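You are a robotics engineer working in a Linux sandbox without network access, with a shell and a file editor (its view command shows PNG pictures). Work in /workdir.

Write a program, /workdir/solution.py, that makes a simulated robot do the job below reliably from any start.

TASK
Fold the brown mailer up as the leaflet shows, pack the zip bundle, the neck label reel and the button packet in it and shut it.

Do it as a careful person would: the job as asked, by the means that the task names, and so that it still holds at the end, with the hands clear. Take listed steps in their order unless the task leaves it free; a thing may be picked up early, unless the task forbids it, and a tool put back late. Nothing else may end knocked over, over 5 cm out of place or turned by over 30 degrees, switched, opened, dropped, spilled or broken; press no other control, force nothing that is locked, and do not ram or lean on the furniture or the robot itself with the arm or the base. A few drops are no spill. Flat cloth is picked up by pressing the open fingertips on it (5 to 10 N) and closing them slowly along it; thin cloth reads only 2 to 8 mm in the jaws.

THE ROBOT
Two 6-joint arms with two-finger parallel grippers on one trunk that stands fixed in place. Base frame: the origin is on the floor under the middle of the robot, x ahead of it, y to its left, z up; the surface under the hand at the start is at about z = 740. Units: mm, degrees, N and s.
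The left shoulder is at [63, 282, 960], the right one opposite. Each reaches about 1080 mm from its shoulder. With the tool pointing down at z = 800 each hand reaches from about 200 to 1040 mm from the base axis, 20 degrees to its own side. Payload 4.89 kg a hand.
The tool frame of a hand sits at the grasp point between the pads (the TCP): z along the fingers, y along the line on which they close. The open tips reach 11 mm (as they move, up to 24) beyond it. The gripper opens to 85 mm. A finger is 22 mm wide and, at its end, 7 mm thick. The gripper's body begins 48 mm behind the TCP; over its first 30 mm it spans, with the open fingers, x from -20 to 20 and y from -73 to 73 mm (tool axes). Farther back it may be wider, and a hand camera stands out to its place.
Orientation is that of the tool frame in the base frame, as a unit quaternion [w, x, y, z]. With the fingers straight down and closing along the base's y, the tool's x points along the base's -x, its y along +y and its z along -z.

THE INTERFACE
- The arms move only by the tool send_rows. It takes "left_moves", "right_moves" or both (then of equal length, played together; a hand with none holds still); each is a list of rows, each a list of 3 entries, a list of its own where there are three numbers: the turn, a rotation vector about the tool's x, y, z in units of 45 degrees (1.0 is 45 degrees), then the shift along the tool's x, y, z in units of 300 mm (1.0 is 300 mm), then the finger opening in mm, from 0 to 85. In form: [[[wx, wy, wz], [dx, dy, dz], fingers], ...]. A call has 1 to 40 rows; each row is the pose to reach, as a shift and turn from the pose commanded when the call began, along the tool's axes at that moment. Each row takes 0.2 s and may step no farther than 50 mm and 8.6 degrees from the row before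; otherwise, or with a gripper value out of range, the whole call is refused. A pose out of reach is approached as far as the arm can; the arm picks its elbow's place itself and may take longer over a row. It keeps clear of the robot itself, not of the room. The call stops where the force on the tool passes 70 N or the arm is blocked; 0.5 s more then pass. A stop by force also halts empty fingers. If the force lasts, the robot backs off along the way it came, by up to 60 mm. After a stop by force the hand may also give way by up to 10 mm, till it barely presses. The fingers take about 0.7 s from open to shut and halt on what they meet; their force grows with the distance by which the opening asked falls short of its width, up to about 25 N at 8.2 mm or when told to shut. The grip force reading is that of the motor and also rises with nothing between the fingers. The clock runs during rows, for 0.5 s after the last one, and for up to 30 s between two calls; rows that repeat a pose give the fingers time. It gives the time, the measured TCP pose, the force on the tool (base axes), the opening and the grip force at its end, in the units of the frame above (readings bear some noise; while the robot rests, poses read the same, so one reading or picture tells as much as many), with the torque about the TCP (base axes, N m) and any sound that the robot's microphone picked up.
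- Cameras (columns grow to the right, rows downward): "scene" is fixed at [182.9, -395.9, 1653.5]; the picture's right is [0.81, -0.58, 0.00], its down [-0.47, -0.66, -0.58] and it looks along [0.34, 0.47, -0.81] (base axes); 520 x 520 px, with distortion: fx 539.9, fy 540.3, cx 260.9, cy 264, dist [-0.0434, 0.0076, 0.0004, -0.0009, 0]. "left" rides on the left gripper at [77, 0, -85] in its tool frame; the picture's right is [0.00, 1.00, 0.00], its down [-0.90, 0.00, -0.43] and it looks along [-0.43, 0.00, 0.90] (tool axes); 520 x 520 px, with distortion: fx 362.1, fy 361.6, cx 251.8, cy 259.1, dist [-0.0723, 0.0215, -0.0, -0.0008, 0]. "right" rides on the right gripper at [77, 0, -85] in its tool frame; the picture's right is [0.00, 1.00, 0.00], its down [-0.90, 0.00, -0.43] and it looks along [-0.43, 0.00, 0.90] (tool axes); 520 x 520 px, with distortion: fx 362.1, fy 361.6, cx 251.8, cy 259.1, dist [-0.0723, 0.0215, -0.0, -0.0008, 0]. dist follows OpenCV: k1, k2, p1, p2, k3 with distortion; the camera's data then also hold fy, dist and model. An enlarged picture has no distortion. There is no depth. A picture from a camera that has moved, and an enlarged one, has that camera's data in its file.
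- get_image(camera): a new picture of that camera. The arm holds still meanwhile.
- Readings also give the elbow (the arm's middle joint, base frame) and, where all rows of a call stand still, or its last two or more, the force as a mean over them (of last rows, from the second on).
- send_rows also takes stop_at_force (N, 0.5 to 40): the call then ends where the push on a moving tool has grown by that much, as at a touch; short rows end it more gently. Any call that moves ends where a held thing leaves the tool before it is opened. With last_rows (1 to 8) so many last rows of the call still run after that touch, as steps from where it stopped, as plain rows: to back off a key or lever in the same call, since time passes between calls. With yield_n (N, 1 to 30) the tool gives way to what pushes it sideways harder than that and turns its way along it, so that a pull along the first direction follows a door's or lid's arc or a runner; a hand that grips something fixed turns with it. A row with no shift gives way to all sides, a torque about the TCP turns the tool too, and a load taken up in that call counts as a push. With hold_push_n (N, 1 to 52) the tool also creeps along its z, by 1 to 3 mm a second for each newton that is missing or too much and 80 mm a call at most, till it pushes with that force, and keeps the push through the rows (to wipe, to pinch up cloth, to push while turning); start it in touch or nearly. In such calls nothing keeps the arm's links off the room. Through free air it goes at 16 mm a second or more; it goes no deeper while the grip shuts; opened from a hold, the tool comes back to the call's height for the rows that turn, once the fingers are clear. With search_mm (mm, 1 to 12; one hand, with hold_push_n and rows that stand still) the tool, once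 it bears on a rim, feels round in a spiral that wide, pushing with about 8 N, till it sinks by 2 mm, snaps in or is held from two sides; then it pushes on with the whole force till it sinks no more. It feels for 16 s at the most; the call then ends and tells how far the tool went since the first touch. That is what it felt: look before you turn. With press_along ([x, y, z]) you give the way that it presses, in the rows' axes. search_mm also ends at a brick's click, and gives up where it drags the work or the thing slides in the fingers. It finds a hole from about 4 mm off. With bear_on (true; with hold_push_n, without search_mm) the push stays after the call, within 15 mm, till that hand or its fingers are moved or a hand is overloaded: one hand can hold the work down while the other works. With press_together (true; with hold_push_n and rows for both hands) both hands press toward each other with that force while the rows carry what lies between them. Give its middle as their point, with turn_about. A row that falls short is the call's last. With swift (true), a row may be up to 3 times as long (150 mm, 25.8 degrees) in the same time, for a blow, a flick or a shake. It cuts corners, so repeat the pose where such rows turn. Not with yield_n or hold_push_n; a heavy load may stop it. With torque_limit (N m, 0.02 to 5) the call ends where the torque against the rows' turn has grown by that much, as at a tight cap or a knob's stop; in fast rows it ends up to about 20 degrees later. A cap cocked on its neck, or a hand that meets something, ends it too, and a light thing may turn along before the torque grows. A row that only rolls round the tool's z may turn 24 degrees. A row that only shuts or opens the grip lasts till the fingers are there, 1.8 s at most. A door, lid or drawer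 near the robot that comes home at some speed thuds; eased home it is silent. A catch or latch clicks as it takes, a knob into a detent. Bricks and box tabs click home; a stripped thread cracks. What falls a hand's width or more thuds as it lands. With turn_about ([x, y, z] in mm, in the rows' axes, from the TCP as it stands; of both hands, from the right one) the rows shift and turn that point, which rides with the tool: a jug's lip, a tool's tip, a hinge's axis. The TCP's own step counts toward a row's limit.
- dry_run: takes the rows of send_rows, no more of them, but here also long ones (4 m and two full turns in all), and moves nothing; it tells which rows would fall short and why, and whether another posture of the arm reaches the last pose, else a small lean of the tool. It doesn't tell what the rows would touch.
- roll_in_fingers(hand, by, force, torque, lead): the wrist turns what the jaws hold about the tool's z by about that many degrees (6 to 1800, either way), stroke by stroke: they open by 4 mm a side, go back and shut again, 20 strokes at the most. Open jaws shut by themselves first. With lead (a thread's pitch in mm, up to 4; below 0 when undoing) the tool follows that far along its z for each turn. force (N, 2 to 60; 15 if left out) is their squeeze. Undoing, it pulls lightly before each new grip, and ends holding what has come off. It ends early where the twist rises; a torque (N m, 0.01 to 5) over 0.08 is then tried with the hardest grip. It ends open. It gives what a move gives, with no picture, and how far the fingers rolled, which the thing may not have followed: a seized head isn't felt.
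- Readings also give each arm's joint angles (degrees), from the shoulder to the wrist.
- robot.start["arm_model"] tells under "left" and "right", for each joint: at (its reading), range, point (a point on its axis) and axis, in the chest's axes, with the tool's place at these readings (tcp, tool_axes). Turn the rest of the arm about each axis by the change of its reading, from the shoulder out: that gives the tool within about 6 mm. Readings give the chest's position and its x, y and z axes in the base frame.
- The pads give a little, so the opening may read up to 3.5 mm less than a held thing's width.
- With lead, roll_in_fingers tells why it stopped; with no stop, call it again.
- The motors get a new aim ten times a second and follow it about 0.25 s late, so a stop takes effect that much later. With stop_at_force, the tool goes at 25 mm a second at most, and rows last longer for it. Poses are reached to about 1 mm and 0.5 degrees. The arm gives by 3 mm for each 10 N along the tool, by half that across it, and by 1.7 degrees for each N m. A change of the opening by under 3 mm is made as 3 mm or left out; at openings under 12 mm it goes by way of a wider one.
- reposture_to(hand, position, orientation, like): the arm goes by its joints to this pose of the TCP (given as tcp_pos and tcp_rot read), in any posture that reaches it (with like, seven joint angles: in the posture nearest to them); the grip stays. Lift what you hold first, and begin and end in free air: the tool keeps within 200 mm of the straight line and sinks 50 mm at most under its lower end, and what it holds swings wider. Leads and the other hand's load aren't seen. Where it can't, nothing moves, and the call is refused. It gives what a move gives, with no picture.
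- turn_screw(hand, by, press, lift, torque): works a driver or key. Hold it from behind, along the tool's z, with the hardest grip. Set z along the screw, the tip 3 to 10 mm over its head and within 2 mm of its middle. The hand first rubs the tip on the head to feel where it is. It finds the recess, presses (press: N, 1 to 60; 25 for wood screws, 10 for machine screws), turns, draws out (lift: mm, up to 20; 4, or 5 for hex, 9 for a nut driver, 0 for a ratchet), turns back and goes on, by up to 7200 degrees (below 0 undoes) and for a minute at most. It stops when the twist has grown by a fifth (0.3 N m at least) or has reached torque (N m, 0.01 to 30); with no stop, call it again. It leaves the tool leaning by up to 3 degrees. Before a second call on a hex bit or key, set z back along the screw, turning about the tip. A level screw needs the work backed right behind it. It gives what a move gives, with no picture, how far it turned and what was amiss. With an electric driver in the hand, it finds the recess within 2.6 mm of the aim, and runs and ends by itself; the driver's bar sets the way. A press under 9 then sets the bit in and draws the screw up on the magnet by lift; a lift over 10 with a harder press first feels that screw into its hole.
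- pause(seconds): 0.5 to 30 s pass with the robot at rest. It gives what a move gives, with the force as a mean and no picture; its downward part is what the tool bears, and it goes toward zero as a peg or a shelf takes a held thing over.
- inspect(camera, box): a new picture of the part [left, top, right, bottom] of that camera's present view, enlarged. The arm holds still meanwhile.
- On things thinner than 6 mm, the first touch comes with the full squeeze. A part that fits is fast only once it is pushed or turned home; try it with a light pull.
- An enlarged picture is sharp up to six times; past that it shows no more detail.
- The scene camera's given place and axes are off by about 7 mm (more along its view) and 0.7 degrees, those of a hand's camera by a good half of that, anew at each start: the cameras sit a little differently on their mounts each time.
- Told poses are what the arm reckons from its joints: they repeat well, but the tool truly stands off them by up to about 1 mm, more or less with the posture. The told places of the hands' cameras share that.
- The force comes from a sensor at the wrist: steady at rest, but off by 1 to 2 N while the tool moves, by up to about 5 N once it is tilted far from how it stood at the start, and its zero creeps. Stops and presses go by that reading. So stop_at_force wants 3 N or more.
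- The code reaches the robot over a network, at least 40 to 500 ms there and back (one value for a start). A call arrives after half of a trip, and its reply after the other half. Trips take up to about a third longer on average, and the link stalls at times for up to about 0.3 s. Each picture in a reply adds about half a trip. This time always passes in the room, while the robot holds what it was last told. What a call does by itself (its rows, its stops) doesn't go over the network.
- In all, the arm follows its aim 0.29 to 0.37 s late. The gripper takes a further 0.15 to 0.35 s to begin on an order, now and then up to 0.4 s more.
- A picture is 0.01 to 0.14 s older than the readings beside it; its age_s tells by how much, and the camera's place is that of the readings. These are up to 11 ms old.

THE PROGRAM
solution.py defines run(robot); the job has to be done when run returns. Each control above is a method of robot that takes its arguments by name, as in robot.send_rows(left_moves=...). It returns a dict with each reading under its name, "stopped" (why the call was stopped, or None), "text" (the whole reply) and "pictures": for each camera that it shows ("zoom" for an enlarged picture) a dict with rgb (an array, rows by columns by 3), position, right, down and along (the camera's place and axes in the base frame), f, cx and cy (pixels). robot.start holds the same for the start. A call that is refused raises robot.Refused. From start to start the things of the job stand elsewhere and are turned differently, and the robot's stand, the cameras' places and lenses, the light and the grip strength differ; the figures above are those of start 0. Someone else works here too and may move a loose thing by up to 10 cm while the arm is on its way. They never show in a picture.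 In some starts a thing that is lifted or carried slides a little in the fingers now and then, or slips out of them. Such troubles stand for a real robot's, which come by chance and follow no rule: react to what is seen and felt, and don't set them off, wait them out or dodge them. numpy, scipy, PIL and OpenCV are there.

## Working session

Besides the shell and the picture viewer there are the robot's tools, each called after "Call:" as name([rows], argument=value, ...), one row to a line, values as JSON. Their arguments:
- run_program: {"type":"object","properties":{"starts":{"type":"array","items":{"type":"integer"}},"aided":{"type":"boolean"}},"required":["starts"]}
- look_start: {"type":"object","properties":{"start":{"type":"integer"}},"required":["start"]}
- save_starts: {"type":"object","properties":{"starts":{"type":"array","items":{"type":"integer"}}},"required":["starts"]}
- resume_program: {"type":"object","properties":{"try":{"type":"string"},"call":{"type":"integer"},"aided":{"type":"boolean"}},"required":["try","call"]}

Start 0 reads:
time: 0.0
left_tcp_pos: [675.4, 300.9, 977.7]
left_tcp_rot: [0.0, -0.001, 1.0, 0.0]
left_force: [0.0, 0.0, 0.0]
left_moment: [0.0, 0.0, 0.0]
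left_opening: 85.3
left_grip_force: 0.1
left_joint angles: [-1.4, 20.1, 0.0, 90.7, 110.8, 90.0, -1.3]
left_elbow: [206.0, 416.9, 1359.0]
right_tcp_pos: [594.8, -311.8, 973.7]
right_tcp_rot: [0.0, -0.001, 1.0, 0.0]
right_force: [0.0, 0.0, 0.0]
right_moment: [0.0, 0.0, 0.0]
right_opening: 85.3
right_grip_force: 0.1
right_joint angles: [-2.8, 9.8, 0.0, 104.8, 114.6, 90.0, -2.8]
right_elbow: [133.0, -416.1, 1378.9]
chest position: [-0.1, -0.0, 959.9]
chest axes: [[1.0, 0.0004, 0.0], [-0.0004, 1.0, 0.0], [0.0, 0.0, 1.0]]
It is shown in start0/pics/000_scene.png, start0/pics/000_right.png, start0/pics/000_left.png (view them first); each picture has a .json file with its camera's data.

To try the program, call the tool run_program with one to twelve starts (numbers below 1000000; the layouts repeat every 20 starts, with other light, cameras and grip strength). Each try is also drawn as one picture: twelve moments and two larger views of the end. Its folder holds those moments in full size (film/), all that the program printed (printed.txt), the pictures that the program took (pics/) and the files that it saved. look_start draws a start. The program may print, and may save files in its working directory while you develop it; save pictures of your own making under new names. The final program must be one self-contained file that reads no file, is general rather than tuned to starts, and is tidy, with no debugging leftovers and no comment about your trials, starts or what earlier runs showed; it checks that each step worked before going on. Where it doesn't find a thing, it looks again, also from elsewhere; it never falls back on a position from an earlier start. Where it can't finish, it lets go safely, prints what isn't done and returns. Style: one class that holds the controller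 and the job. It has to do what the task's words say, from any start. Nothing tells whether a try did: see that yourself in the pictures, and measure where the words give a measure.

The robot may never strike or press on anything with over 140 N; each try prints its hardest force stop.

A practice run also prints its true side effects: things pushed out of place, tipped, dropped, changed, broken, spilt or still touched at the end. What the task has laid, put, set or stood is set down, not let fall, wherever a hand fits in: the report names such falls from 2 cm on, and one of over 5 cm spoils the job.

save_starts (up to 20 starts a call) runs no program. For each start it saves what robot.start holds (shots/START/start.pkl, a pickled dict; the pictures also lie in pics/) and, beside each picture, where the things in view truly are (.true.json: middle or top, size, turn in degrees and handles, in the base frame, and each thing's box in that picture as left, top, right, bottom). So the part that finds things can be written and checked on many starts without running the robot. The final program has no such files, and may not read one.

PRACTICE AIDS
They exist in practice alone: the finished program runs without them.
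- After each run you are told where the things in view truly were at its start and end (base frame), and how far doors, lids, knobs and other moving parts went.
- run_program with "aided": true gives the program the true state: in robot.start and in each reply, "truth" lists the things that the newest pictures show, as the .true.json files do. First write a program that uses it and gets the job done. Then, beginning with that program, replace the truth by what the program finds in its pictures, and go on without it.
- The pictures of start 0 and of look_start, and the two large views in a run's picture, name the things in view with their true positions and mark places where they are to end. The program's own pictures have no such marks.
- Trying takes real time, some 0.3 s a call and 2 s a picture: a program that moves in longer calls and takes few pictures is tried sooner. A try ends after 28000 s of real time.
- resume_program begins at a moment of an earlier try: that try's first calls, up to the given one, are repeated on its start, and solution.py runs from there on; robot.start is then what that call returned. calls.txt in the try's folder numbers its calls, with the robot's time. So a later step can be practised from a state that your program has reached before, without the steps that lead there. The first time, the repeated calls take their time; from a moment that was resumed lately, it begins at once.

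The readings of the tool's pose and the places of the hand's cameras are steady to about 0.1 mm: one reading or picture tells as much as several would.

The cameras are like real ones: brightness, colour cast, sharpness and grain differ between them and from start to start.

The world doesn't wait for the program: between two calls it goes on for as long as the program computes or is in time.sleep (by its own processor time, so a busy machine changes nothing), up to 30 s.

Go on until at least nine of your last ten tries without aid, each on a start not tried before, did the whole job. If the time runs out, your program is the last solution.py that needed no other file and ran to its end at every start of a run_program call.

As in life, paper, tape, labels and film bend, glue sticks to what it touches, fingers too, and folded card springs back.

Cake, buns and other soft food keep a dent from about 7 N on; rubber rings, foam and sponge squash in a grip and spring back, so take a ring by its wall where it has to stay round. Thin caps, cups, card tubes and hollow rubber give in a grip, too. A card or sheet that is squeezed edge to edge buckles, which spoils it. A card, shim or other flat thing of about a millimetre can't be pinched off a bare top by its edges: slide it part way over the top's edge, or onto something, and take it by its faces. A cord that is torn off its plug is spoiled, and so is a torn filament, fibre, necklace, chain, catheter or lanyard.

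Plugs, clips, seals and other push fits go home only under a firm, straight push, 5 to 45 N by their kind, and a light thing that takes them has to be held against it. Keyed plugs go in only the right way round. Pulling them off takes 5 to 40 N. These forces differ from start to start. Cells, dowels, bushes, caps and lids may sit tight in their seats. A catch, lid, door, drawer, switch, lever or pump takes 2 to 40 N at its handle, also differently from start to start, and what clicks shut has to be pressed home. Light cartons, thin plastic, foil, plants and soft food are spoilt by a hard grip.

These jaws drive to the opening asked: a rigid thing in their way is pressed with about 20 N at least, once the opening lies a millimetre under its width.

```bash
cd /workdir; ls -laR . | head -50; cat start0/pics/*.json; nproc; free -g; python3 -c "import cv2, numpy, scipy; print(cv2.__version__, numpy.__version__, scipy.__version__)"
```

```text
.:
total 16
drwxr-xr-x  4 agent agent 4096 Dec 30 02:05 .
drwxr-xr-x 22 root  root  4096 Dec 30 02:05 ..
drwxr-xr-x  2 agent agent 4096 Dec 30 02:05 pics
drwxr-xr-x  3 agent agent 4096 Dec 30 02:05 start0

./pics:
total 8
drwxr-xr-x 2 agent agent 4096 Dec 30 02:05 .
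drwxr-xr-x 4 agent agent 4096 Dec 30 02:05 ..

./start0:
total 12
drwxr-xr-x 3 agent agent 4096 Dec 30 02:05 .
drwxr-xr-x 4 agent agent 4096 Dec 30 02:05 ..
drwxr-xr-x 2 agent agent 4096 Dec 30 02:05 pics

./start0/pics:
total 1124
drwxr-xr-x 2 agent agent   4096 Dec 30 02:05 .
drwxr-xr-x 3 agent agent   4096 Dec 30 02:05 ..
-rw-r--r-- 1 agent agent    268 Jan  1  1970 000_left.json
-rw-r--r-- 1 agent agent 389953 Jan  1  1970 000_left.png
-rw-r--r-- 1 agent agent    268 Jan  1  1970 000_right.json
-rw-r--r-- 1 agent agent 343686 Jan  1  1970 000_right.png
-rw-r--r-- 1 agent agent    276 Jan  1  1970 000_scene.json
-rw-r--r-- 1 agent agent 392676 Jan  1  1970 000_scene.png
{"position": [598.1, 300.3, 1061.9], "right": [-0.0011, 1.0, -0.0002], "down": [0.903, 0.001, 0.4298], "along": [0.4298, 0.0004, -0.903], "f": 362.1, "cx": 251.8, "cy": 259.1, "fy": 361.6, "dist": [-0.0723, 0.0215, -0.0, -0.0008, 0], "model": "radial", "age_s": 0.033}{"position": [518.3, -313.1, 1058.7], "right": [-0.0011, 1.0, 0.0], "down": [0.9029, 0.0011, 0.4298], "along": [0.4298, 0.0005, -0.9029], "f": 362.1, "cx": 251.8, "cy": 259.1, "fy": 361.6, "dist": [-0.0723, 0.0215, -0.0, -0.0008, 0], "model": "radial", "age_s": 0.036}{"position": [182.9, -395.9, 1653.5], "right": [0.8129, -0.5823, 0.0], "down": [-0.4744, -0.6623, -0.5799], "along": [0.3377, 0.4714, -0.8147], "f": 539.9, "cx": 260.9, "cy": 264.0, "fy": 540.3, "dist": [-0.0434, 0.0076, 0.0004, -0.0009, 0], "model": "radial", "age_s": 0.118}2
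               total        used        free      shared  buff/cache   available
Mem:               3           0           3           0           0           3
Swap:              0           0           0
4.12.0 2.3.5 1.16.1
```

View /workdir/start0/pics/000_scene.png

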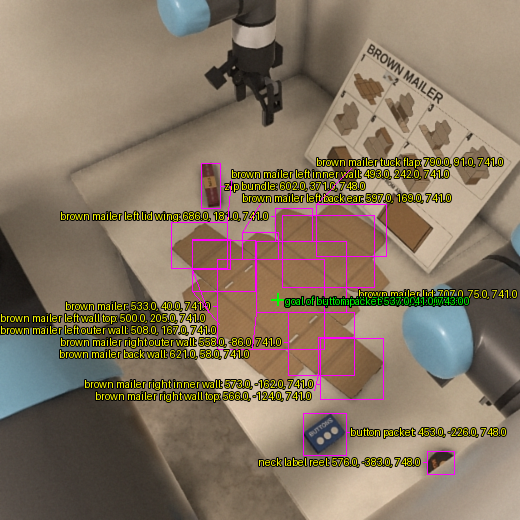

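View /workdir/start0/pics/000_right.png

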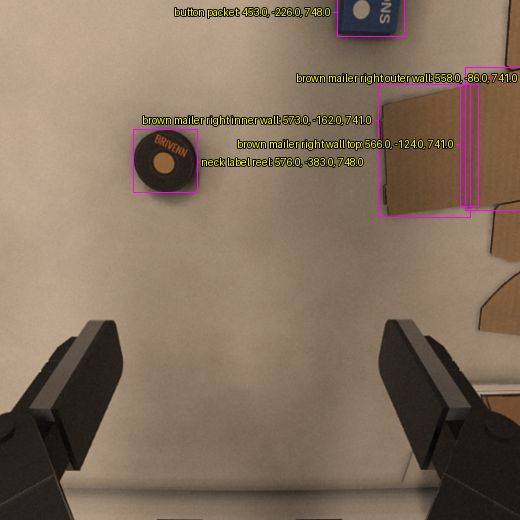

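View /workdir/start0/pics/000_left.png

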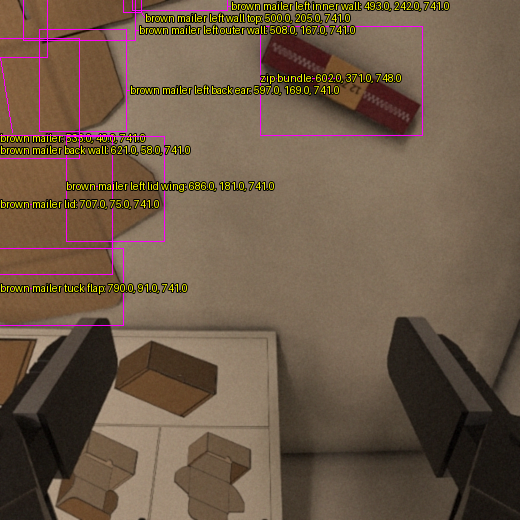

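Call:
save_starts(starts=[0,1,2,3,4,5,6,7,8,9,10,11,12,13,14,15,16,17,18,19])

```text
shots/0: start.pkl, pics/000_scene.true.json, pics/000_right.true.json, pics/000_left.true.json
shots/1: start.pkl, pics/000_scene.true.json, pics/000_right.true.json, pics/000_left.true.json
shots/2: start.pkl, pics/000_scene.true.json, pics/000_right.true.json, pics/000_left.true.json
shots/3: start.pkl, pics/000_scene.true.json, pics/000_right.true.json, pics/000_left.true.json
shots/4: start.pkl, pics/000_scene.true.json, pics/000_right.true.json, pics/000_left.true.json
shots/5: start.pkl, pics/000_scene.true.json, pics/000_right.true.json, pics/000_left.true.json
shots/6: start.pkl, pics/000_scene.true.json, pics/000_right.true.json, pics/000_left.true.json
shots/7: start.pkl, pics/000_scene.true.json, pics/000_right.true.json, pics/000_left.true.json
shots/8: start.pkl, pics/000_scene.true.json, pics/000_right.true.json, pics/000_left.true.json
shots/9: start.pkl, pics/000_scene.true.json, pics/000_right.true.json, pics/000_left.true.json
shots/10: start.pkl, pics/000_scene.true.json, pics/000_right.true.json, pics/000_left.true.json
shots/11: start.pkl, pics/000_scene.true.json, pics/000_right.true.json, pics/000_left.true.json
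shots/12: start.pkl, pics/000_scene.true.json, pics/000_right.true.json, pics/000_left.true.json
shots/13: start.pkl, pics/000_scene.true.json, pics/000_right.true.json, pics/000_left.true.json
shots/14: start.pkl, pics/000_scene.true.json, pics/000_right.true.json, pics/000_left.true.json
shots/15: start.pkl, pics/000_scene.true.json, pics/000_right.true.json, pics/000_left.true.json
shots/16: start.pkl, pics/000_scene.true.json, pics/000_right.true.json, pics/000_left.true.json
shots/17: start.pkl, pics/000_scene.true.json, pics/000_right.true.json, pics/000_left.true.json
shots/18: start.pkl, pics/000_scene.true.json, pics/000_right.true.json, pics/000_left.true.json
shots/19: start.pkl, pics/000_scene.true.json, pics/000_right.true.json, pics/000_left.true.json
```

```bash
cd /workdir; ls -R shots/0; python3 -c "
import json
d=json.load(open('shots/0/pics/000_scene.true.json'))
print(json.dumps(d)[:8000])
"; python3 -c "
import pickle
d=pickle.load(open('shots/0/start.pkl','rb'))
for k,v in d.items():
    if k!='pictures': print(k, v)
for k,v in d['pictures'].items():
    print(k,{a:(b if a!='rgb' else b.shape) for a,b in v.items()})
"
```

```text
shots/0:
pics
start.pkl

shots/0/pics:
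000_left.json
000_left.png
000_left.true.json
000_right.json
000_right.png
000_right.true.json
000_scene.json
000_scene.png
000_scene.true.json
{"time_s": 0.0, "things": [{"name": "brown mailer", "centre": [533.0, 40.0, 741.0], "size": [186.0, 108.0, 3.0], "yaw": -79.0, "tilt": 0, "foot_top_z": [740.0, 743.0], "box": [217, 259, 324, 349]}, {"name": "zip bundle", "centre": [602.0, 371.0, 748.0], "size": [127.0, 27.0, 16.0], "yaw": -114.0, "tilt": 0, "foot_top_z": [740.0, 756.0], "box": [201, 163, 220, 208]}, {"name": "brown mailer inside", "top": [537.0, 41.0, 743.0], "size": [142.0, 81.0], "yaw": -79.0}, {"name": "neck label reel", "centre": [576.0, -383.0, 748.0], "size": [50.0, 50.0, 16.0], "yaw": 61.0, "tilt": 0, "foot_top_z": [740.0, 756.0], "box": [427, 451, 454, 474]}, {"name": "button packet", "centre": [453.0, -226.0, 748.0], "size": [58.0, 40.0, 16.0], "yaw": 0.0, "tilt": 0, "foot_top_z": [740.0, 756.0], "box": [303, 413, 346, 455]}, {"name": "brown mailer left lid wing", "centre": [686.0, 181.0, 741.0], "handles": [[690.0, 210.0, 741.0]], "moves": "turns", "axis": [0.98, 0.19, 0.0], "pivot": [690.0, 155.0, 741.0], "now": 0.0, "shut_open": [90.0, 0.0], "box": [275, 208, 312, 241]}, {"name": "brown mailer right inner wall", "centre": [573.0, -162.0, 741.0], "handles": [[578.0, -189.0, 741.0]], "moves": "turns", "axis": [-0.98, -0.19, 0.0], "pivot": [566.0, -128.0, 741.0], "now": 0.0, "shut_open": [90.0, 0.0], "box": [320, 338, 383, 399]}, {"name": "brown mailer left back ear", "centre": [597.0, 169.0, 741.0], "handles": [[590.0, 186.0, 741.0]], "moves": "turns", "axis": [0.98, 0.19, 0.0], "pivot": [604.0, 146.0, 741.0], "now": 0.0, "shut_open": [90.0, 0.0], "box": [242, 232, 278, 259]}, {"name": "brown mailer right wall top", "centre": [566.0, -124.0, 741.0], "moves":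 "turns", "axis": [-0.98, -0.19, 0.0], "pivot": [565.0, -121.0, 741.0], "now": 0.0, "shut_open": [90.0, 0.0], "box": [318, 337, 354, 375]}, {"name": "brown mailer left inner wall", "centre": [493.0, 242.0, 741.0], "handles": [[488.0, 269.0, 741.0]], "moves": "turns", "axis": [0.98, 0.19, 0.0], "pivot": [500.0, 208.0, 741.0], "now": 0.0, "shut_open": [90.0, 0.0], "box": [171, 222, 227, 268]}, {"name": "brown mailer left wall top", "centre": [500.0, 205.0, 741.0], "moves": "turns", "axis": [0.98, 0.19, 0.0], "pivot": [501.0, 201.0, 741.0], "now": 0.0, "shut_open": [90.0, 0.0], "box": [192, 239, 230, 269]}, {"name": "brown mailer left outer wall", "centre": [508.0, 167.0, 741.0], "moves": "turns", "axis": [0.98, 0.19, 0.0], "pivot": [515.0, 132.0, 741.0], "now": -0.0, "shut_open": [90.0, 0.0], "box": [192, 240, 255, 291]}, {"name": "brown mailer right outer wall", "centre": [558.0, -86.0, 741.0], "moves": "turns", "axis": [-0.98, -0.19, 0.0], "pivot": [551.0, -51.0, 741.0], "now": -0.0, "shut_open": [90.0, 0.0], "box": [288, 312, 354, 375]}, {"name": "brown mailer lid", "centre": [707.0, 75.0, 741.0], "moves": "turns", "axis": [0.19, -0.98, 0.0], "pivot": [656.0, 65.0, 741.0], "now": -0.0, "shut_open": [90.0, 0.0], "box": [282, 215, 374, 287]}, {"name": "brown mailer tuck flap", "centre": [790.0, 91.0, 741.0], "handles": [[813.0, 96.0, 741.0]], "moves": "turns", "axis": [0.19, -0.98, 0.0], "pivot": [758.0, 85.0, 741.0], "now": -0.0, "shut_open": [90.0, 0.0], "box": [316, 204, 386, 256]}, {"name": "brown mailer back wall", "centre": [621.0, 58.0, 741.0], "moves": "turns", "axis": [0.19, -0.98, 0.0], "pivot": [586.0, 51.0, 741.0], "now": -0.0, "shut_open": [90.0, 0.0], "box": [256, 241, 346, 312]}]}
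stopped None
text time: 0.0
left_tcp_pos: [675.4, 300.9, 977.7]
left_tcp_rot: [0.0, -0.001, 1.0, 0.0]
left_force: [0.0, 0.0, 0.0]
left_moment: [0.0, 0.0, 0.0]
left_opening: 85.3
left_grip_force: 0.1
left_joint angles: [-1.4, 20.1, 0.0, 90.7, 110.8, 90.0, -1.3]
left_elbow: [206.0, 416.9, 1359.0]
right_tcp_pos: [594.8, -311.8, 973.7]
right_tcp_rot: [0.0, -0.001, 1.0, 0.0]
right_force: [0.0, 0.0, 0.0]
right_moment: [0.0, 0.0, 0.0]
right_opening: 85.3
right_grip_force: 0.1
right_joint angles: [-2.8, 9.8, 0.0, 104.8, 114.6, 90.0, -2.8]
right_elbow: [133.0, -416.1, 1378.9]
chest position: [-0.1, -0.0, 959.9]
chest axes: [[1.0, 0.0004, 0.0], [-0.0004, 1.0, 0.0], [0.0, 0.0, 1.0]]
time 0.0
left_tcp_pos [675.4, 300.9, 977.7]
left_tcp_rot [0.0, -0.001, 1.0, 0.0]
left_force [0.0, 0.0, 0.0]
left_moment [0.0, 0.0, 0.0]
left_opening 85.3
left_grip_force 0.1
left_joint angles [-1.4, 20.1, 0.0, 90.7, 110.8, 90.0, -1.3]
left_elbow [206.0, 416.9, 1359.0]
right_tcp_pos [594.8, -311.8, 973.7]
right_tcp_rot [0.0, -0.001, 1.0, 0.0]
right_force [0.0, 0.0, 0.0]
right_moment [0.0, 0.0, 0.0]
right_opening 85.3
right_grip_force 0.1
right_joint angles [-2.8, 9.8, 0.0, 104.8, 114.6, 90.0, -2.8]
right_elbow [133.0, -416.1, 1378.9]
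chest position [-0.1, -0.0, 959.9]
chest axes [[1.0, 0.0004, 0.0], [-0.0004, 1.0, 0.0], [0.0, 0.0, 1.0]]
arm_model {'left': {'at': [-1.36, 20.11, 0.0, 90.71, 110.81, 89.99, -1.34], 'range': [[-170.0, 170.0], [-95.0, 112.0], [0.0, 0.0], [2.0, 164.0], [-66.0, 273.0], [-170.0, 170.0], [-175.0, 175.0]], 'point': [[60.0, 420.0, 0.0], [63.3, 282.0, 0.0], [63.3, 282.0, 0.0], [206.2, 416.5, 399.1], [572.5, 425.2, 259.8], [575.6, 298.2, 259.8], [675.5, 300.6, 159.8]], 'axis': [[0.0, 0.0, -1.0], [-0.0238, 0.9997, 0.0], [0.0, 0.0, 0.0], [-0.0238, 0.9997, 0.0], [0.0238, -0.9997, 0.0], [0.9997, 0.0238, -0.0002], [0.0002, 0.0002, 1.0]], 'slides': [False, False, False, False, False, False, False], 'tcp': [675.5, 300.6, 17.7], 'tool_axes': [[-1.0, -0.0005, 0.0002], [-0.0005, 1.0, -0.0002], [-0.0002, -0.0002, -1.0]]}, 'right': {'at': [-2.8, 9.8, 0.0, 104.78, 114.56, 90.01, -2.84], 'range': [[-170.0, 170.0], [-95.0, 112.0], [0.0, 0.0], [2.0, 164.0], [-66.0, 273.0], [-170.0, 170.0], [-175.0, 175.0]], 'point': [[60.0, -420.0, 0.0], [66.8, -282.2, 0.0], [66.8, -282.2, 0.0], [132.6, -416.5, 418.8], [488.7, -434.0, 255.7], [494.9, -307.1, 255.7], [594.7, -312.0, 155.7]], 'axis': [[0.0, 0.0, 1.0], [0.0489, 0.9988, 0.0], [0.0, 0.0, 0.0], [0.0489, 0.9988, 0.0], [-0.0489, -0.9988, 0.0], [-0.9988, 0.0489, 0.0003], [-0.0003, -0.0002, -1.0]], 'slides': [False, False, False, False, False, False, False], 'tcp': [594.7, -312.1, 13.7], 'tool_axes': [[-1.0, -0.0007, 0.0003], [-0.0007, 1.0, -0.0002], [-0.0003, -0.0002, -1.0]]}}
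scene {'position': array([ 182.9, -395.9, 1653.5]), 'right': array([ 0.8129, -0.5823,  0.    ]), 'down': array([-0.4744, -0.6623, -0.5799]), 'along': array([ 0.3377,  0.4714, -0.8147]), 'f': 539.9, 'cx': 260.9, 'cy': 264.0, 'fy': 540.3, 'dist': array([-0.0434,  0.0076,  0.0004, -0.0009,  0.    ]), 'model': 'radial', 'age_s': 0.118, 'rgb': (520, 520, 3)}
right {'position': array([ 518.3, -313.1, 1058.7]), 'right': array([-0.0011,  1.    ,  0.    ]), 'down': array([0.9029, 0.0011, 0.4298]), 'along': array([ 4.298e-01,  5.000e-04, -9.029e-01]), 'f': 362.1, 'cx': 251.8, 'cy': 259.1, 'fy': 361.6, 'dist': array([-0.0723,  0.0215, -0.    , -0.0008,  0.    ]), 'model': 'radial', 'age_s': 0.036, 'rgb': (520, 520, 3)}
left {'position': array([ 598.1,  300.3, 1061.9]), 'right': array([-1.1e-03,  1.0e+00, -2.0e-04]), 'down': array([0.903 , 0.001 , 0.4298]), 'along': array([ 4.298e-01,  4.000e-04, -9.030e-01]), 'f': 362.1, 'cx': 251.8, 'cy': 259.1, 'fy': 361.6, 'dist': array([-0.0723,  0.0215, -0.    , -0.0008,  0.    ]), 'model': 'radial', 'age_s': 0.033, 'rgb': (520, 520, 3)}
```

```bash
cd /workdir; mkdir -p my; python3 -c "
import pickle, numpy as np, cv2
ims=[pickle.load(open(f'shots/{i}/start.pkl','rb'))['pictures']['scene']['rgb'] for i in range(20)]
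for j in range(0,20,6):
    L=ims[j:j+6]
    while len(L)<6: L.append(np.zeros_like(L[0]))
    m=np.vstack([np.hstack(L[:3]),np.hstack(L[3:])])
    cv2.imwrite(f'my/scenes{j}.png',m[:,:,::-1])
"
```

```text
(no output)
```

View /workdir/my/scenes0.png

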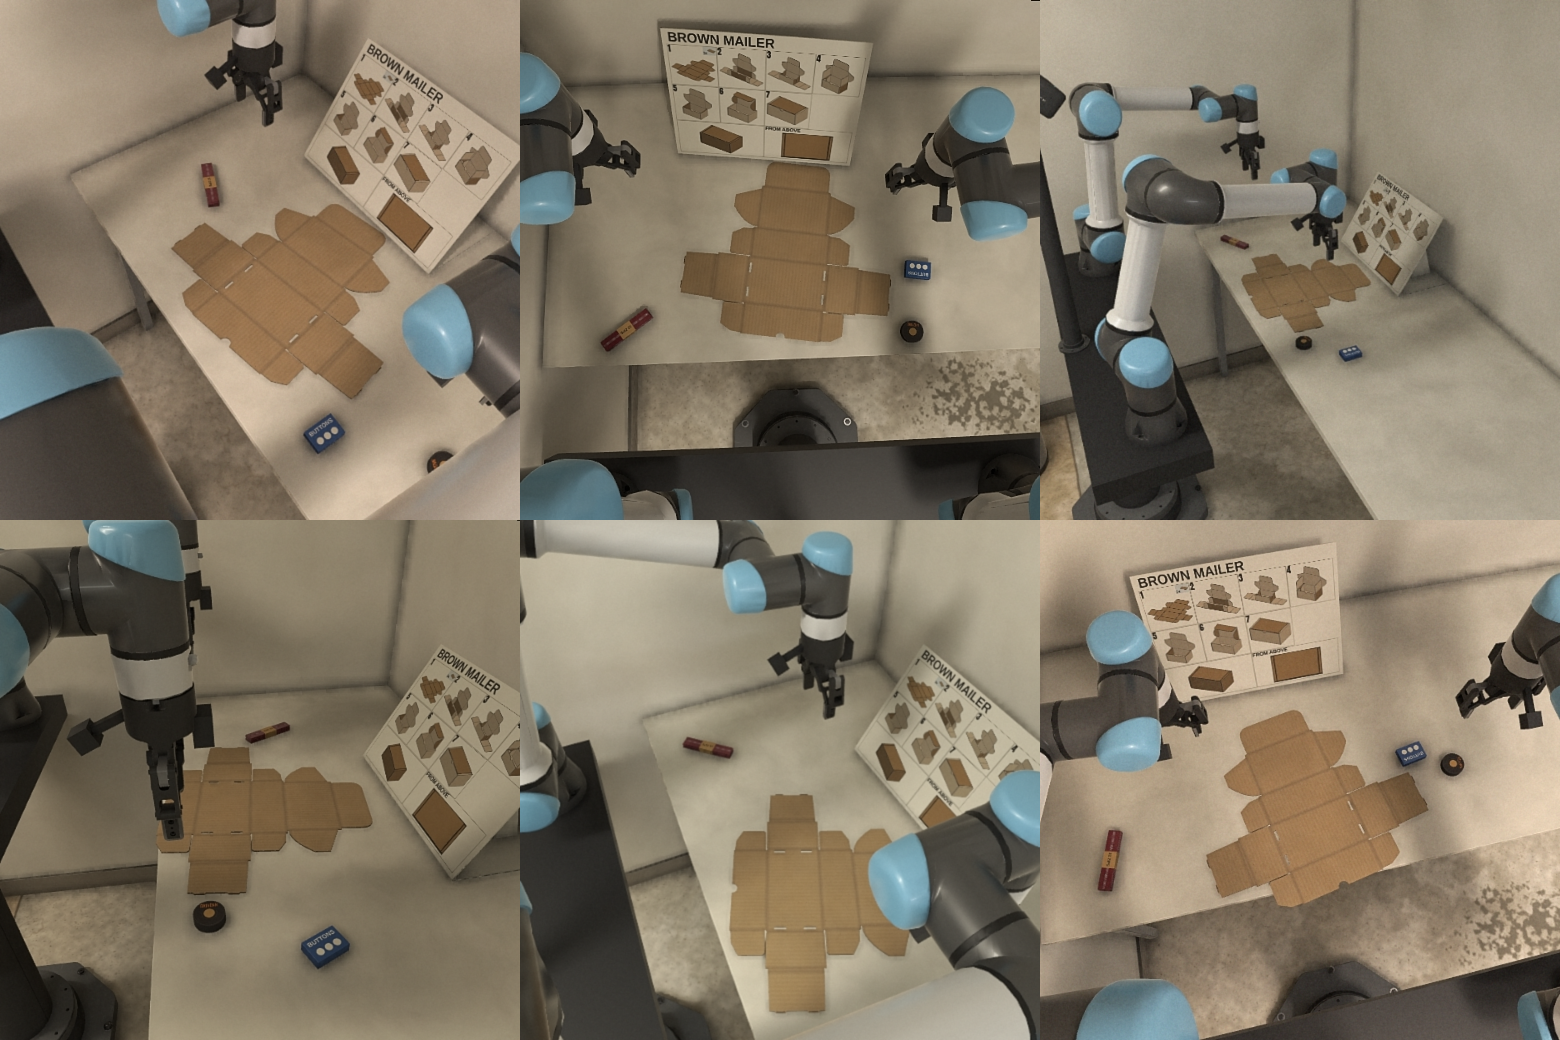

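View /workdir/my/scenes6.png

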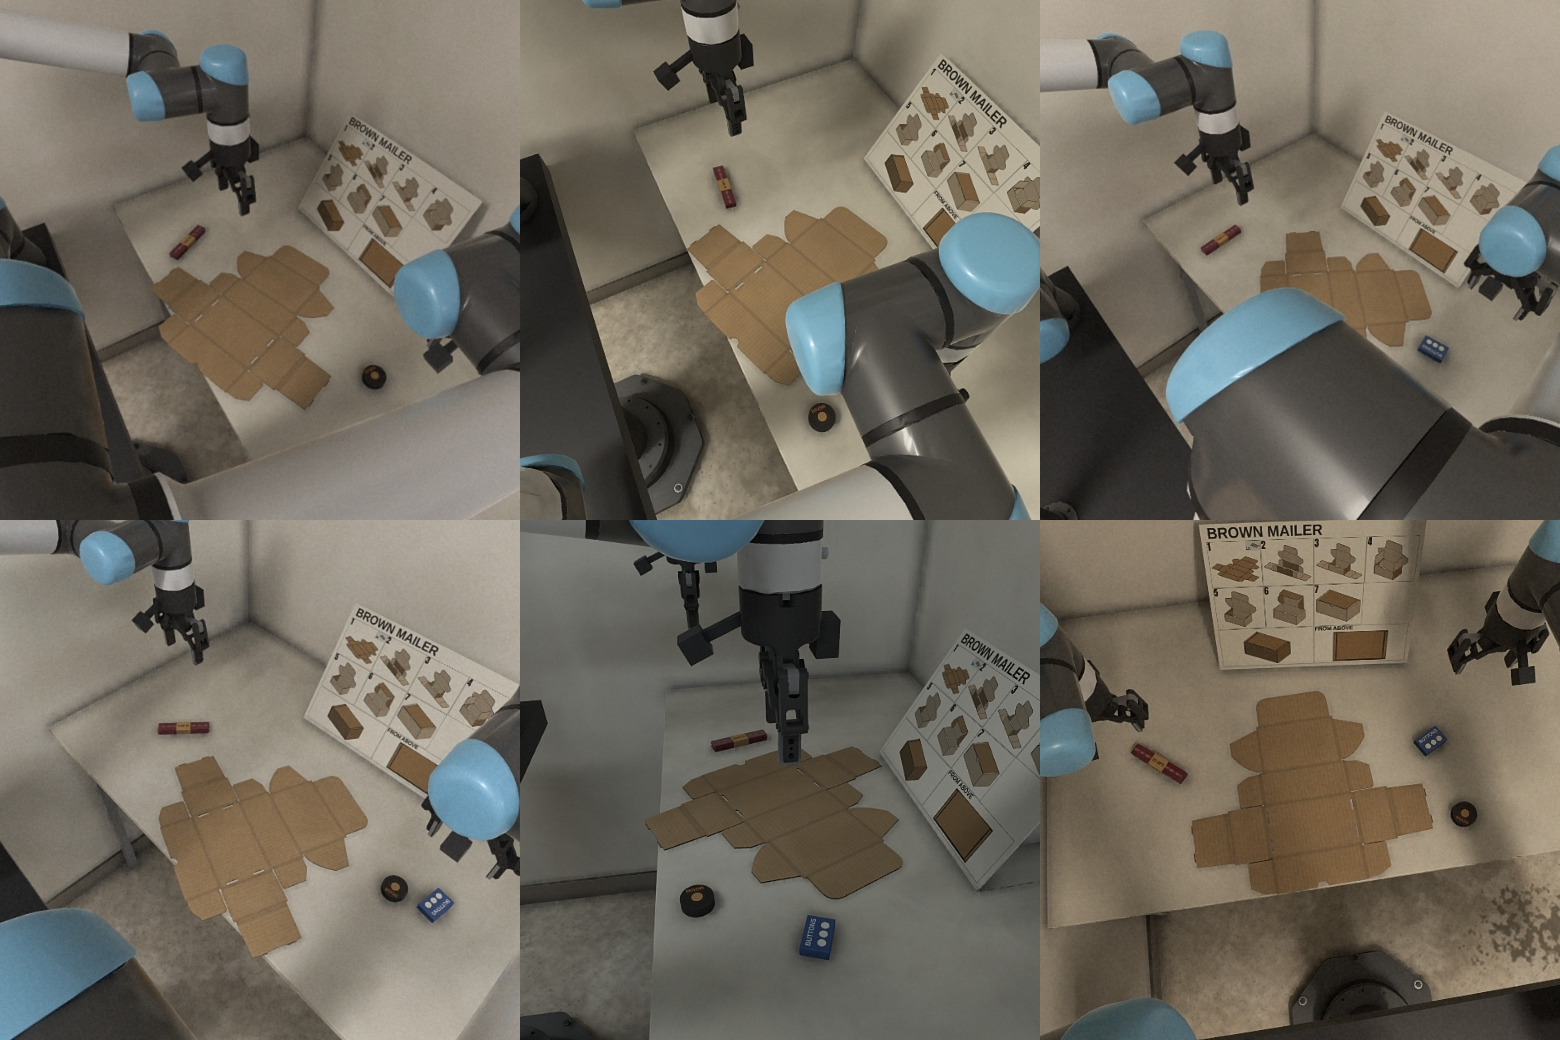

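```bash
cd /workdir; cat > my/tab.py <<'E'
import json, pickle, numpy as np
for i in range(20):
    T={}
    for c in ('left','right','scene'):
        for t in json.load(open(f'shots/{i}/pics/000_{c}.true.json'))['things']: T[t['name']]=t
    s=pickle.load(open(f'shots/{i}/start.pkl','rb'))
    m=T['brown mailer']
    print(i,'mailer',m['centre'],m['size'],m['yaw'],'in',T['brown mailer inside']['size'], 'chest',s['chest position'], 'L',s['left_tcp_pos'],'R',s['right_tcp_pos'])
    for k,t in T.items():
        if not k.startswith('brown mailer'): print('     ',k,t.get('centre'),t.get('size'),t.get('yaw'))
E
python3 my/tab.py
```

```text
0 mailer [533.0, 40.0, 741.0] [186.0, 108.0, 3.0] -79.0 in [142.0, 81.0] chest [-0.1, -0.0, 959.9] L [675.4, 300.9, 977.7] R [594.8, -311.8, 973.7]
      zip bundle [602.0, 371.0, 748.0] [127.0, 27.0, 16.0] -114.0
      neck label reel [576.0, -383.0, 748.0] [50.0, 50.0, 16.0] 61.0
      button packet [453.0, -226.0, 748.0] [58.0, 40.0, 16.0] 0.0
1 mailer [522.0, 34.0, 741.0] [186.0, 108.0, 3.0] -99.0 in [142.0, 81.0] chest [-0.1, 0.0, 960.1] L [693.7, 355.3, 1035.7] R [663.0, -218.4, 981.6]
      zip bundle [428.0, 399.0, 748.0] [127.0, 27.0, 16.0] 126.0
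      neck label reel [400.0, -248.0, 748.0] [50.0, 50.0, 16.0] -98.0
      button packet [542.0, -274.0, 748.0] [58.0, 40.0, 16.0] 82.0
2 mailer [615.0, 96.0, 741.0] [186.0, 108.0, 3.0] -94.0 in [142.0, 81.0] chest [-0.2, 0.0, 960.0] L [601.0, 359.6, 1073.6] R [637.5, -159.5, 1027.0]
      zip bundle [563.0, 473.0, 748.0] [127.0, 27.0, 16.0] -61.0
      neck label reel [551.0, -208.0, 748.0] [50.0, 50.0, 16.0] -70.0
      button packet [657.0, -311.0, 748.0] [58.0, 40.0, 16.0] -179.0
3 mailer [581.0, 27.0, 741.0] [186.0, 108.0, 3.0] -97.0 in [142.0, 81.0] chest [-0.0, -0.1, 960.0] L [534.7, 166.5, 1021.1] R [510.5, -303.5, 992.0]
      zip bundle [717.0, 322.0, 748.0] [127.0, 27.0, 16.0] -153.0
      neck label reel [536.0, -264.0, 748.0] [50.0, 50.0, 16.0] -2.0
      button packet [698.0, -345.0, 748.0] [58.0, 40.0, 16.0] 25.0
4 mailer [472.0, 31.0, 741.0] [186.0, 108.0, 3.0] -112.0 in [142.0, 81.0] chest [0.0, 0.2, 960.0] L [600.1, 230.8, 1038.4] R [571.3, -265.2, 1026.0]
      zip bundle [428.0, 469.0, 748.0] [127.0, 27.0, 16.0] 140.0
      neck label reel [634.0, -311.0, 748.0] [50.0, 50.0, 16.0] -9.0
      button packet [392.0, -299.0, 748.0] [58.0, 40.0, 16.0] -48.0
      mailer leaflet [879.0, 131.0, 873.0] [420.0, 193.0, 265.0] -85.0
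5 mailer [506.0, -3.0, 741.0] [186.0, 108.0, 3.0] -79.0 in [142.0, 81.0] chest [0.2, -0.1, 960.0] L [681.7, 240.0, 972.3] R [602.2, -328.3, 997.7]
      zip bundle [540.0, 438.0, 748.0] [127.0, 27.0, 16.0] 164.0
      neck label reel [591.0, -331.0, 748.0] [50.0, 50.0, 16.0] 176.0
      button packet [637.0, -247.0, 748.0] [58.0, 40.0, 16.0] 100.0
6 mailer [457.0, 30.0, 741.0] [186.0, 108.0, 3.0] -71.0 in [142.0, 81.0] chest [-0.0, -0.1, 960.1] L [538.4, 154.3, 1016.8] R [630.6, -361.3, 1044.2]
      zip bundle [480.0, 335.0, 748.0] [127.0, 27.0, 16.0] -152.0
      neck label reel [658.0, -230.0, 748.0] [50.0, 50.0, 16.0] -2.0
      button packet [653.0, -349.0, 748.0] [58.0, 40.0, 16.0] -161.0
7 mailer [523.0, -46.0, 741.0] [186.0, 108.0, 3.0] -71.0 in [142.0, 81.0] chest [-0.1, 0.0, 960.0] L [533.4, 171.8, 1077.2] R [567.9, -333.6, 1040.5]
      zip bundle [545.0, 291.0, 748.0] [127.0, 27.0, 16.0] 82.0
      neck label reel [494.0, -296.0, 748.0] [50.0, 50.0, 16.0] -2.0
      button packet [773.0, -183.0, 748.0] [58.0, 40.0, 16.0] 158.0
8 mailer [579.0, 92.0, 741.0] [186.0, 108.0, 3.0] -127.0 in [142.0, 81.0] chest [-0.2, -0.1, 960.1] L [497.9, 257.9, 1043.7] R [704.4, -254.6, 998.7]
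      zip bundle [529.0, 411.0, 748.0] [127.0, 27.0, 16.0] -176.0
      button packet [694.0, -198.0, 748.0] [58.0, 40.0, 16.0] 103.0
9 mailer [511.0, 72.0, 741.0] [186.0, 108.0, 3.0] -111.0 in [142.0, 81.0] chest [-0.1, 0.1, 960.1] L [655.7, 365.4, 993.6] R [621.1, -300.4, 1038.0]
      zip bundle [644.0, 397.0, 748.0] [127.0, 27.0, 16.0] 139.0
      neck label reel [669.0, -229.0, 748.0] [50.0, 50.0, 16.0] 96.0
      button packet [698.0, -305.0, 748.0] [58.0, 40.0, 16.0] 173.0
10 mailer [663.0, 159.0, 741.0] [186.0, 108.0, 3.0] -157.0 in [142.0, 81.0] chest [-0.1, -0.1, 960.0] L [545.2, 371.8, 1024.6] R [630.0, -180.4, 1054.4]
      zip bundle [620.0, 359.0, 748.0] [127.0, 27.0, 16.0] -164.0
      neck label reel [513.0, -110.0, 748.0] [50.0, 50.0, 16.0] 9.0
      button packet [673.0, -204.0, 748.0] [58.0, 40.0, 16.0] 68.0
11 mailer [526.0, 107.0, 741.0] [186.0, 108.0, 3.0] -89.0 in [142.0, 81.0] chest [-0.0, -0.1, 960.1] L [686.0, 422.7, 975.7] R [707.7, -210.1, 987.5]
      zip bundle [701.0, 404.0, 748.0] [127.0, 27.0, 16.0] -130.0
      neck label reel [500.0, -201.0, 748.0] [50.0, 50.0, 16.0] 53.0
      button packet [667.0, -169.0, 748.0] [58.0, 40.0, 16.0] -62.0
12 mailer [590.0, 130.0, 741.0] [186.0, 108.0, 3.0] -104.0 in [142.0, 81.0] chest [0.1, -0.1, 960.1] L [588.4, 276.5, 1016.9] R [628.6, -252.9, 981.7]
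      zip bundle [762.0, 503.0, 748.0] [127.0, 27.0, 16.0] -101.0
      neck label reel [680.0, -332.0, 748.0] [50.0, 50.0, 16.0] 172.0
      button packet [582.0, -301.0, 748.0] [58.0, 40.0, 16.0] 5.0
13 mailer [663.0, 74.0, 741.0] [186.0, 108.0, 3.0] -58.0 in [142.0, 81.0] chest [-0.0, 0.0, 960.2] L [549.2, 295.6, 989.2] R [650.4, -279.6, 1005.6]
      zip bundle [778.0, 429.0, 748.0] [127.0, 27.0, 16.0] 173.0
      neck label reel [860.0, -168.0, 748.0] [50.0, 50.0, 16.0] -48.0
      button packet [653.0, -291.0, 748.0] [58.0, 40.0, 16.0] -141.0
14 mailer [489.0, 168.0, 741.0] [186.0, 108.0, 3.0] -80.0 in [142.0, 81.0] chest [-0.1, -0.1, 960.0] L [528.6, 416.2, 1036.3] R [550.3, -105.0, 1077.8]
      zip bundle [585.0, 490.0, 748.0] [127.0, 27.0, 16.0] -133.0
      neck label reel [462.0, -208.0, 748.0] [50.0, 50.0, 16.0] 50.0
      button packet [675.0, -11.0, 748.0] [58.0, 40.0, 16.0] -162.0
15 mailer [480.0, 21.0, 741.0] [186.0, 108.0, 3.0] -132.0 in [142.0, 81.0] chest [0.0, -0.0, 960.1] L [685.2, 230.0, 1033.6] R [699.7, -313.2, 1000.2]
      zip bundle [566.0, 340.0, 748.0] [127.0, 27.0, 16.0] 125.0
      neck label reel [599.0, -314.0, 748.0] [50.0, 50.0, 16.0] -107.0
      button packet [458.0, -221.0, 748.0] [58.0, 40.0, 16.0] 102.0
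      mailer leaflet [882.0, 26.0, 873.0] [420.0, 193.0, 265.0] -93.0
16 mailer [426.0, 113.0, 741.0] [186.0, 108.0, 3.0] -96.0 in [142.0, 81.0] chest [-0.0, -0.2, 960.0] L [602.5, 322.5, 981.7] R [579.1, -130.4, 1004.0]
      zip bundle [618.0, 430.0, 748.0] [127.0, 27.0, 16.0] -19.0
      neck label reel [422.0, -244.0, 748.0] [50.0, 50.0, 16.0] 61.0
      button packet [508.0, -197.0, 748.0] [58.0, 40.0, 16.0] -57.0
17 mailer [585.0, 66.0, 741.0] [186.0, 108.0, 3.0] -79.0 in [142.0, 81.0] chest [-0.1, -0.1, 960.0] L [653.5, 297.3, 1079.2] R [570.1, -239.4, 1000.6]
      zip bundle [661.0, 381.0, 748.0] [127.0, 27.0, 16.0] -2.0
      neck label reel [567.0, -352.0, 748.0] [50.0, 50.0, 16.0] 167.0
      button packet [585.0, -277.0, 748.0] [58.0, 40.0, 16.0] -10.0
18 mailer [600.0, 38.0, 741.0] [186.0, 108.0, 3.0] -95.0 in [142.0, 81.0] chest [-0.0, 0.1, 959.9] L [693.5, 303.8, 1054.8] R [606.6, -208.7, 1052.5]
      zip bundle [565.0, 458.0, 748.0] [127.0, 27.0, 16.0] 71.0
      neck label reel [811.0, -285.0, 748.0] [50.0, 50.0, 16.0] 8.0
      button packet [483.0, -156.0, 748.0] [58.0, 40.0, 16.0] -80.0
19 mailer [452.0, 6.0, 741.0] [186.0, 108.0, 3.0] -104.0 in [142.0, 81.0] chest [0.1, 0.2, 959.7] L [610.6, 297.8, 982.3] R [617.9, -295.4, 1058.7]
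      zip bundle [456.0, 462.0, 748.0] [127.0, 27.0, 16.0] 104.0
      neck label reel [556.0, -275.0, 748.0] [50.0, 50.0, 16.0] -155.0
      button packet [674.0, -262.0, 748.0] [58.0, 40.0, 16.0] -112.0
```

```bash
cd /workdir; cat > solution.py <<'E'
import numpy as np, cv2
def run(robot):
    def sv(n,r):
        for k,p in r['pictures'].items():
            cv2.imwrite(f'{n}_{k}.png',p['rgb'][:,:,::-1])
    boxes={'l':[130,10,360,175],'a':[140,38,200,98],'b':[190,40,250,100],'c':[240,45,300,105],'d':[285,48,345,108],'e':[145,75,205,135],'f':[195,78,255,138],'g':[240,80,300,140],'h':[160,110,240,170],'i':[245,110,325,170],'m':[150,140,380,370],'m1':[155,230,275,350],'m2':[260,230,380,350],'m3':[210,150,340,280]}
    for n,b in boxes.items():
        r=robot.inspect(camera='scene',box=b)
        sv('z'+n,r)
    print(r['text'])
    print({k:v for k,v in r['pictures']['zoom'].items() if k!='rgb'})
    print(r.keys())
E
```

```text
(no output)
```

Call:
run_program(starts=[1], aided=true)

```text
start 1: the program ran to its end; ended at 8 s after 14 calls; force stops 0; side effects: none; picture: runs/002_start1/film.png
truly, at the start (base frame, mm): brown mailer middle [522.0, 34.0, 741.0], turned -99.0 degrees; zip bundle middle [428.0, 399.0, 748.0], turned 126.0 degrees; brown mailer inside top [526.0, 34.0, 743.0], turned -99.0 degrees; neck label reel middle [400.0, -248.0, 748.0], turned -98.0 degrees; button packet middle [542.0, -274.0, 748.0], turned 82.0 degrees; brown mailer right lid wing middle [681.0, -99.0, 741.0], turned to 0.0 degrees (shut 90.0, open 0.0); brown mailer right back ear middle [592.0, -91.0, 741.0], turned to 0.0 degrees (shut 90.0, open 0.0); brown mailer right inner wall middle [491.0, -169.0, 741.0], turned to 0.0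 degrees (shut 90.0, open 0.0); brown mailer right wall top middle [497.0, -132.0, 741.0], turned to 0.0 degrees (shut 90.0, open 0.0); brown mailer right outer wall middle [503.0, -93.0, 741.0], turned to -0.0 degrees (shut 90.0, open 0.0); brown mailer lid middle [698.0, 8.0, 741.0], turned to -0.0 degrees (shut 90.0, open 0.0); brown mailer tuck flap middle [781.0, -5.0, 741.0], turned to -0.0 degrees (shut 90.0, open 0.0); brown mailer back wall middle [611.0, 21.0, 741.0], turned to -0.0 degrees (shut 90.0, open 0.0); brown mailer left inner wall middle [553.0, 238.0, 741.0], turned to 0.0 degrees (shut 90.0, open 0.0); brown mailer left wall top middle [547.0, 200.0, 741.0], turned to 0.0 degrees (shut 90.0, open 0.0); brown mailer left back ear middle [626.0, 134.0, 741.0], turned to 0.0 degrees (shut 90.0, open 0.0)
truly, at the end (base frame, mm): brown mailer middle [522.0, 34.0, 741.0], turned -99.0 degrees; zip bundle middle [428.0, 399.0, 748.0], turned 126.0 degrees; brown mailer inside top [526.0, 34.0, 743.0], turned -99.0 degrees; neck label reel middle [400.0, -248.0, 748.0], turned -98.0 degrees; button packet middle [542.0, -274.0, 748.0], turned 82.0 degrees; brown mailer right lid wing middle [681.0, -99.0, 741.0], turned to 0.0 degrees (shut 90.0, open 0.0); brown mailer right back ear middle [592.0, -91.0, 741.0], turned to 0.0 degrees (shut 90.0, open 0.0); brown mailer right inner wall middle [491.0, -169.0, 741.0], turned to 0.0 degrees (shut 90.0, open 0.0); brown mailer right wall top middle [497.0, -132.0, 741.0], turned to 0.0 degrees (shut 90.0, open 0.0); brown mailer right outer wall middle [503.0, -93.0, 741.0], turned to -0.0 degrees (shut 90.0, open 0.0); brown mailer lid middle [698.0, 8.0, 741.0], turned to -0.0 degrees (shut 90.0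, open 0.0); brown mailer tuck flap middle [781.0, -5.0, 741.0], turned to -0.0 degrees (shut 90.0, open 0.0); brown mailer back wall middle [611.0, 21.0, 741.0], turned to -0.0 degrees (shut 90.0, open 0.0); brown mailer left inner wall middle [553.0, 238.0, 741.0], turned to 0.0 degrees (shut 90.0, open 0.0); brown mailer left wall top middle [547.0, 200.0, 741.0], turned to 0.0 degrees (shut 90.0, open 0.0); brown mailer left back ear middle [626.0, 134.0, 741.0], turned to 0.0 degrees (shut 90.0, open 0.0)
truly, parts that move: brown mailer right lid wing turns from 90 (shut) to 0 (open) degrees: 0 at the start, 0 to 0 on the way, 0 at the end; brown mailer right back ear turns from 90 (shut) to 0 (open) degrees: 0 at the start, 0 to 0 on the way, 0 at the end; brown mailer right inner wall turns from 90 (shut) to 0 (open) degrees: 0 at the start, 0 to 0 on the way, 0 at the end; brown mailer right wall top turns from 90 (shut) to 0 (open) degrees: 0 at the start, 0 to 0 on the way, 0 at the end; brown mailer right outer wall turns from 90 (shut) to 0 (open) degrees: -0 at the start, -0 to -0 on the way, -0 at the end; brown mailer lid turns from 90 (shut) to 0 (open) degrees: -0 at the start, -0 to -0 on the way, -0 at the end; brown mailer tuck flap turns from 90 (shut) to 0 (open) degrees: -0 at the start, -0 to -0 on the way, -0 at the end; brown mailer back wall turns from 90 (shut) to 0 (open) degrees: -0 at the start, -0 to -0 on the way, -0 at the end
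3.99 times; it has an f, cx and cy of its own
{'position': array([ 365.4,   72.6, 1836.5]), 'right': array([-0.0357, -0.9994,  0.    ]), 'down': array([-0.9813,  0.0351, -0.1892]), 'along': array([ 0.1891, -0.0068, -0.9819]), 'f': 1864.7, 'cx': 203.2, 'cy': 456.1, 'age_s': 0.037}
dict_keys(['stopped', 'text', '3.99 times; it has an f, cx and cy of its own', 'truth', 'pictures'])
```

```bash
cd /workdir; ls -R runs/002_start1; cat runs/002_start1/calls.txt; cd runs/002_start1; python3 -c "
import cv2,numpy as np,glob
def f(n):
    p=glob.glob(f'**/z{n}_zoom.png',recursive=True)[0]
    return cv2.resize(cv2.imread(p),(520,520))
cv2.imwrite('/workdir/my/leaf.png',np.vstack([np.hstack([f(c) for c in r]) for r in ('abc','def','ghi')]))
"
```

```text
runs/002_start1:
calls.txt
film
film.png
pics
printed.txt
solution.py
za_zoom.png
zb_zoom.png
zc_zoom.png
zd_zoom.png
ze_zoom.png
zf_zoom.png
zg_zoom.png
zh_zoom.png
zi_zoom.png
zl_zoom.png
zm1_zoom.png
zm2_zoom.png
zm3_zoom.png
zm_zoom.png

runs/002_start1/film:
00_0s.png
01_0s.png
02_0s.png
03_5s.png
04_5s.png
05_5s.png
06_5s.png
07_5s.png
08_5s.png
09_8s.png
10_8s.png
11_8s.png

runs/002_start1/pics:
000_left.json
000_left.png
000_right.json
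000_right.png
000_scene.json
000_scene.png
001_zoom.json
001_zoom.png
002_zoom.json
002_zoom.png
003_zoom.json
003_zoom.png
004_zoom.json
004_zoom.png
005_zoom.json
005_zoom.png
006_zoom.json
006_zoom.png
007_zoom.json
007_zoom.png
008_zoom.json
008_zoom.png
009_zoom.json
009_zoom.png
010_zoom.json
010_zoom.png
012_zoom.json
012_zoom.png
013_zoom.json
013_zoom.png
014_zoom.json
014_zoom.png
015_zoom.json
015_zoom.png
1 0.2 s inspect
2 0.7 s inspect
3 1.3 s inspect
4 1.8 s inspect
5 2.4 s inspect
6 2.9 s inspect
7 3.5 s inspect
8 4.0 s inspect
9 4.7 s inspect
10 5.2 s inspect
11 5.8 s inspect
12 6.4 s inspect
13 7.0 s inspect
14 7.5 s inspect
```

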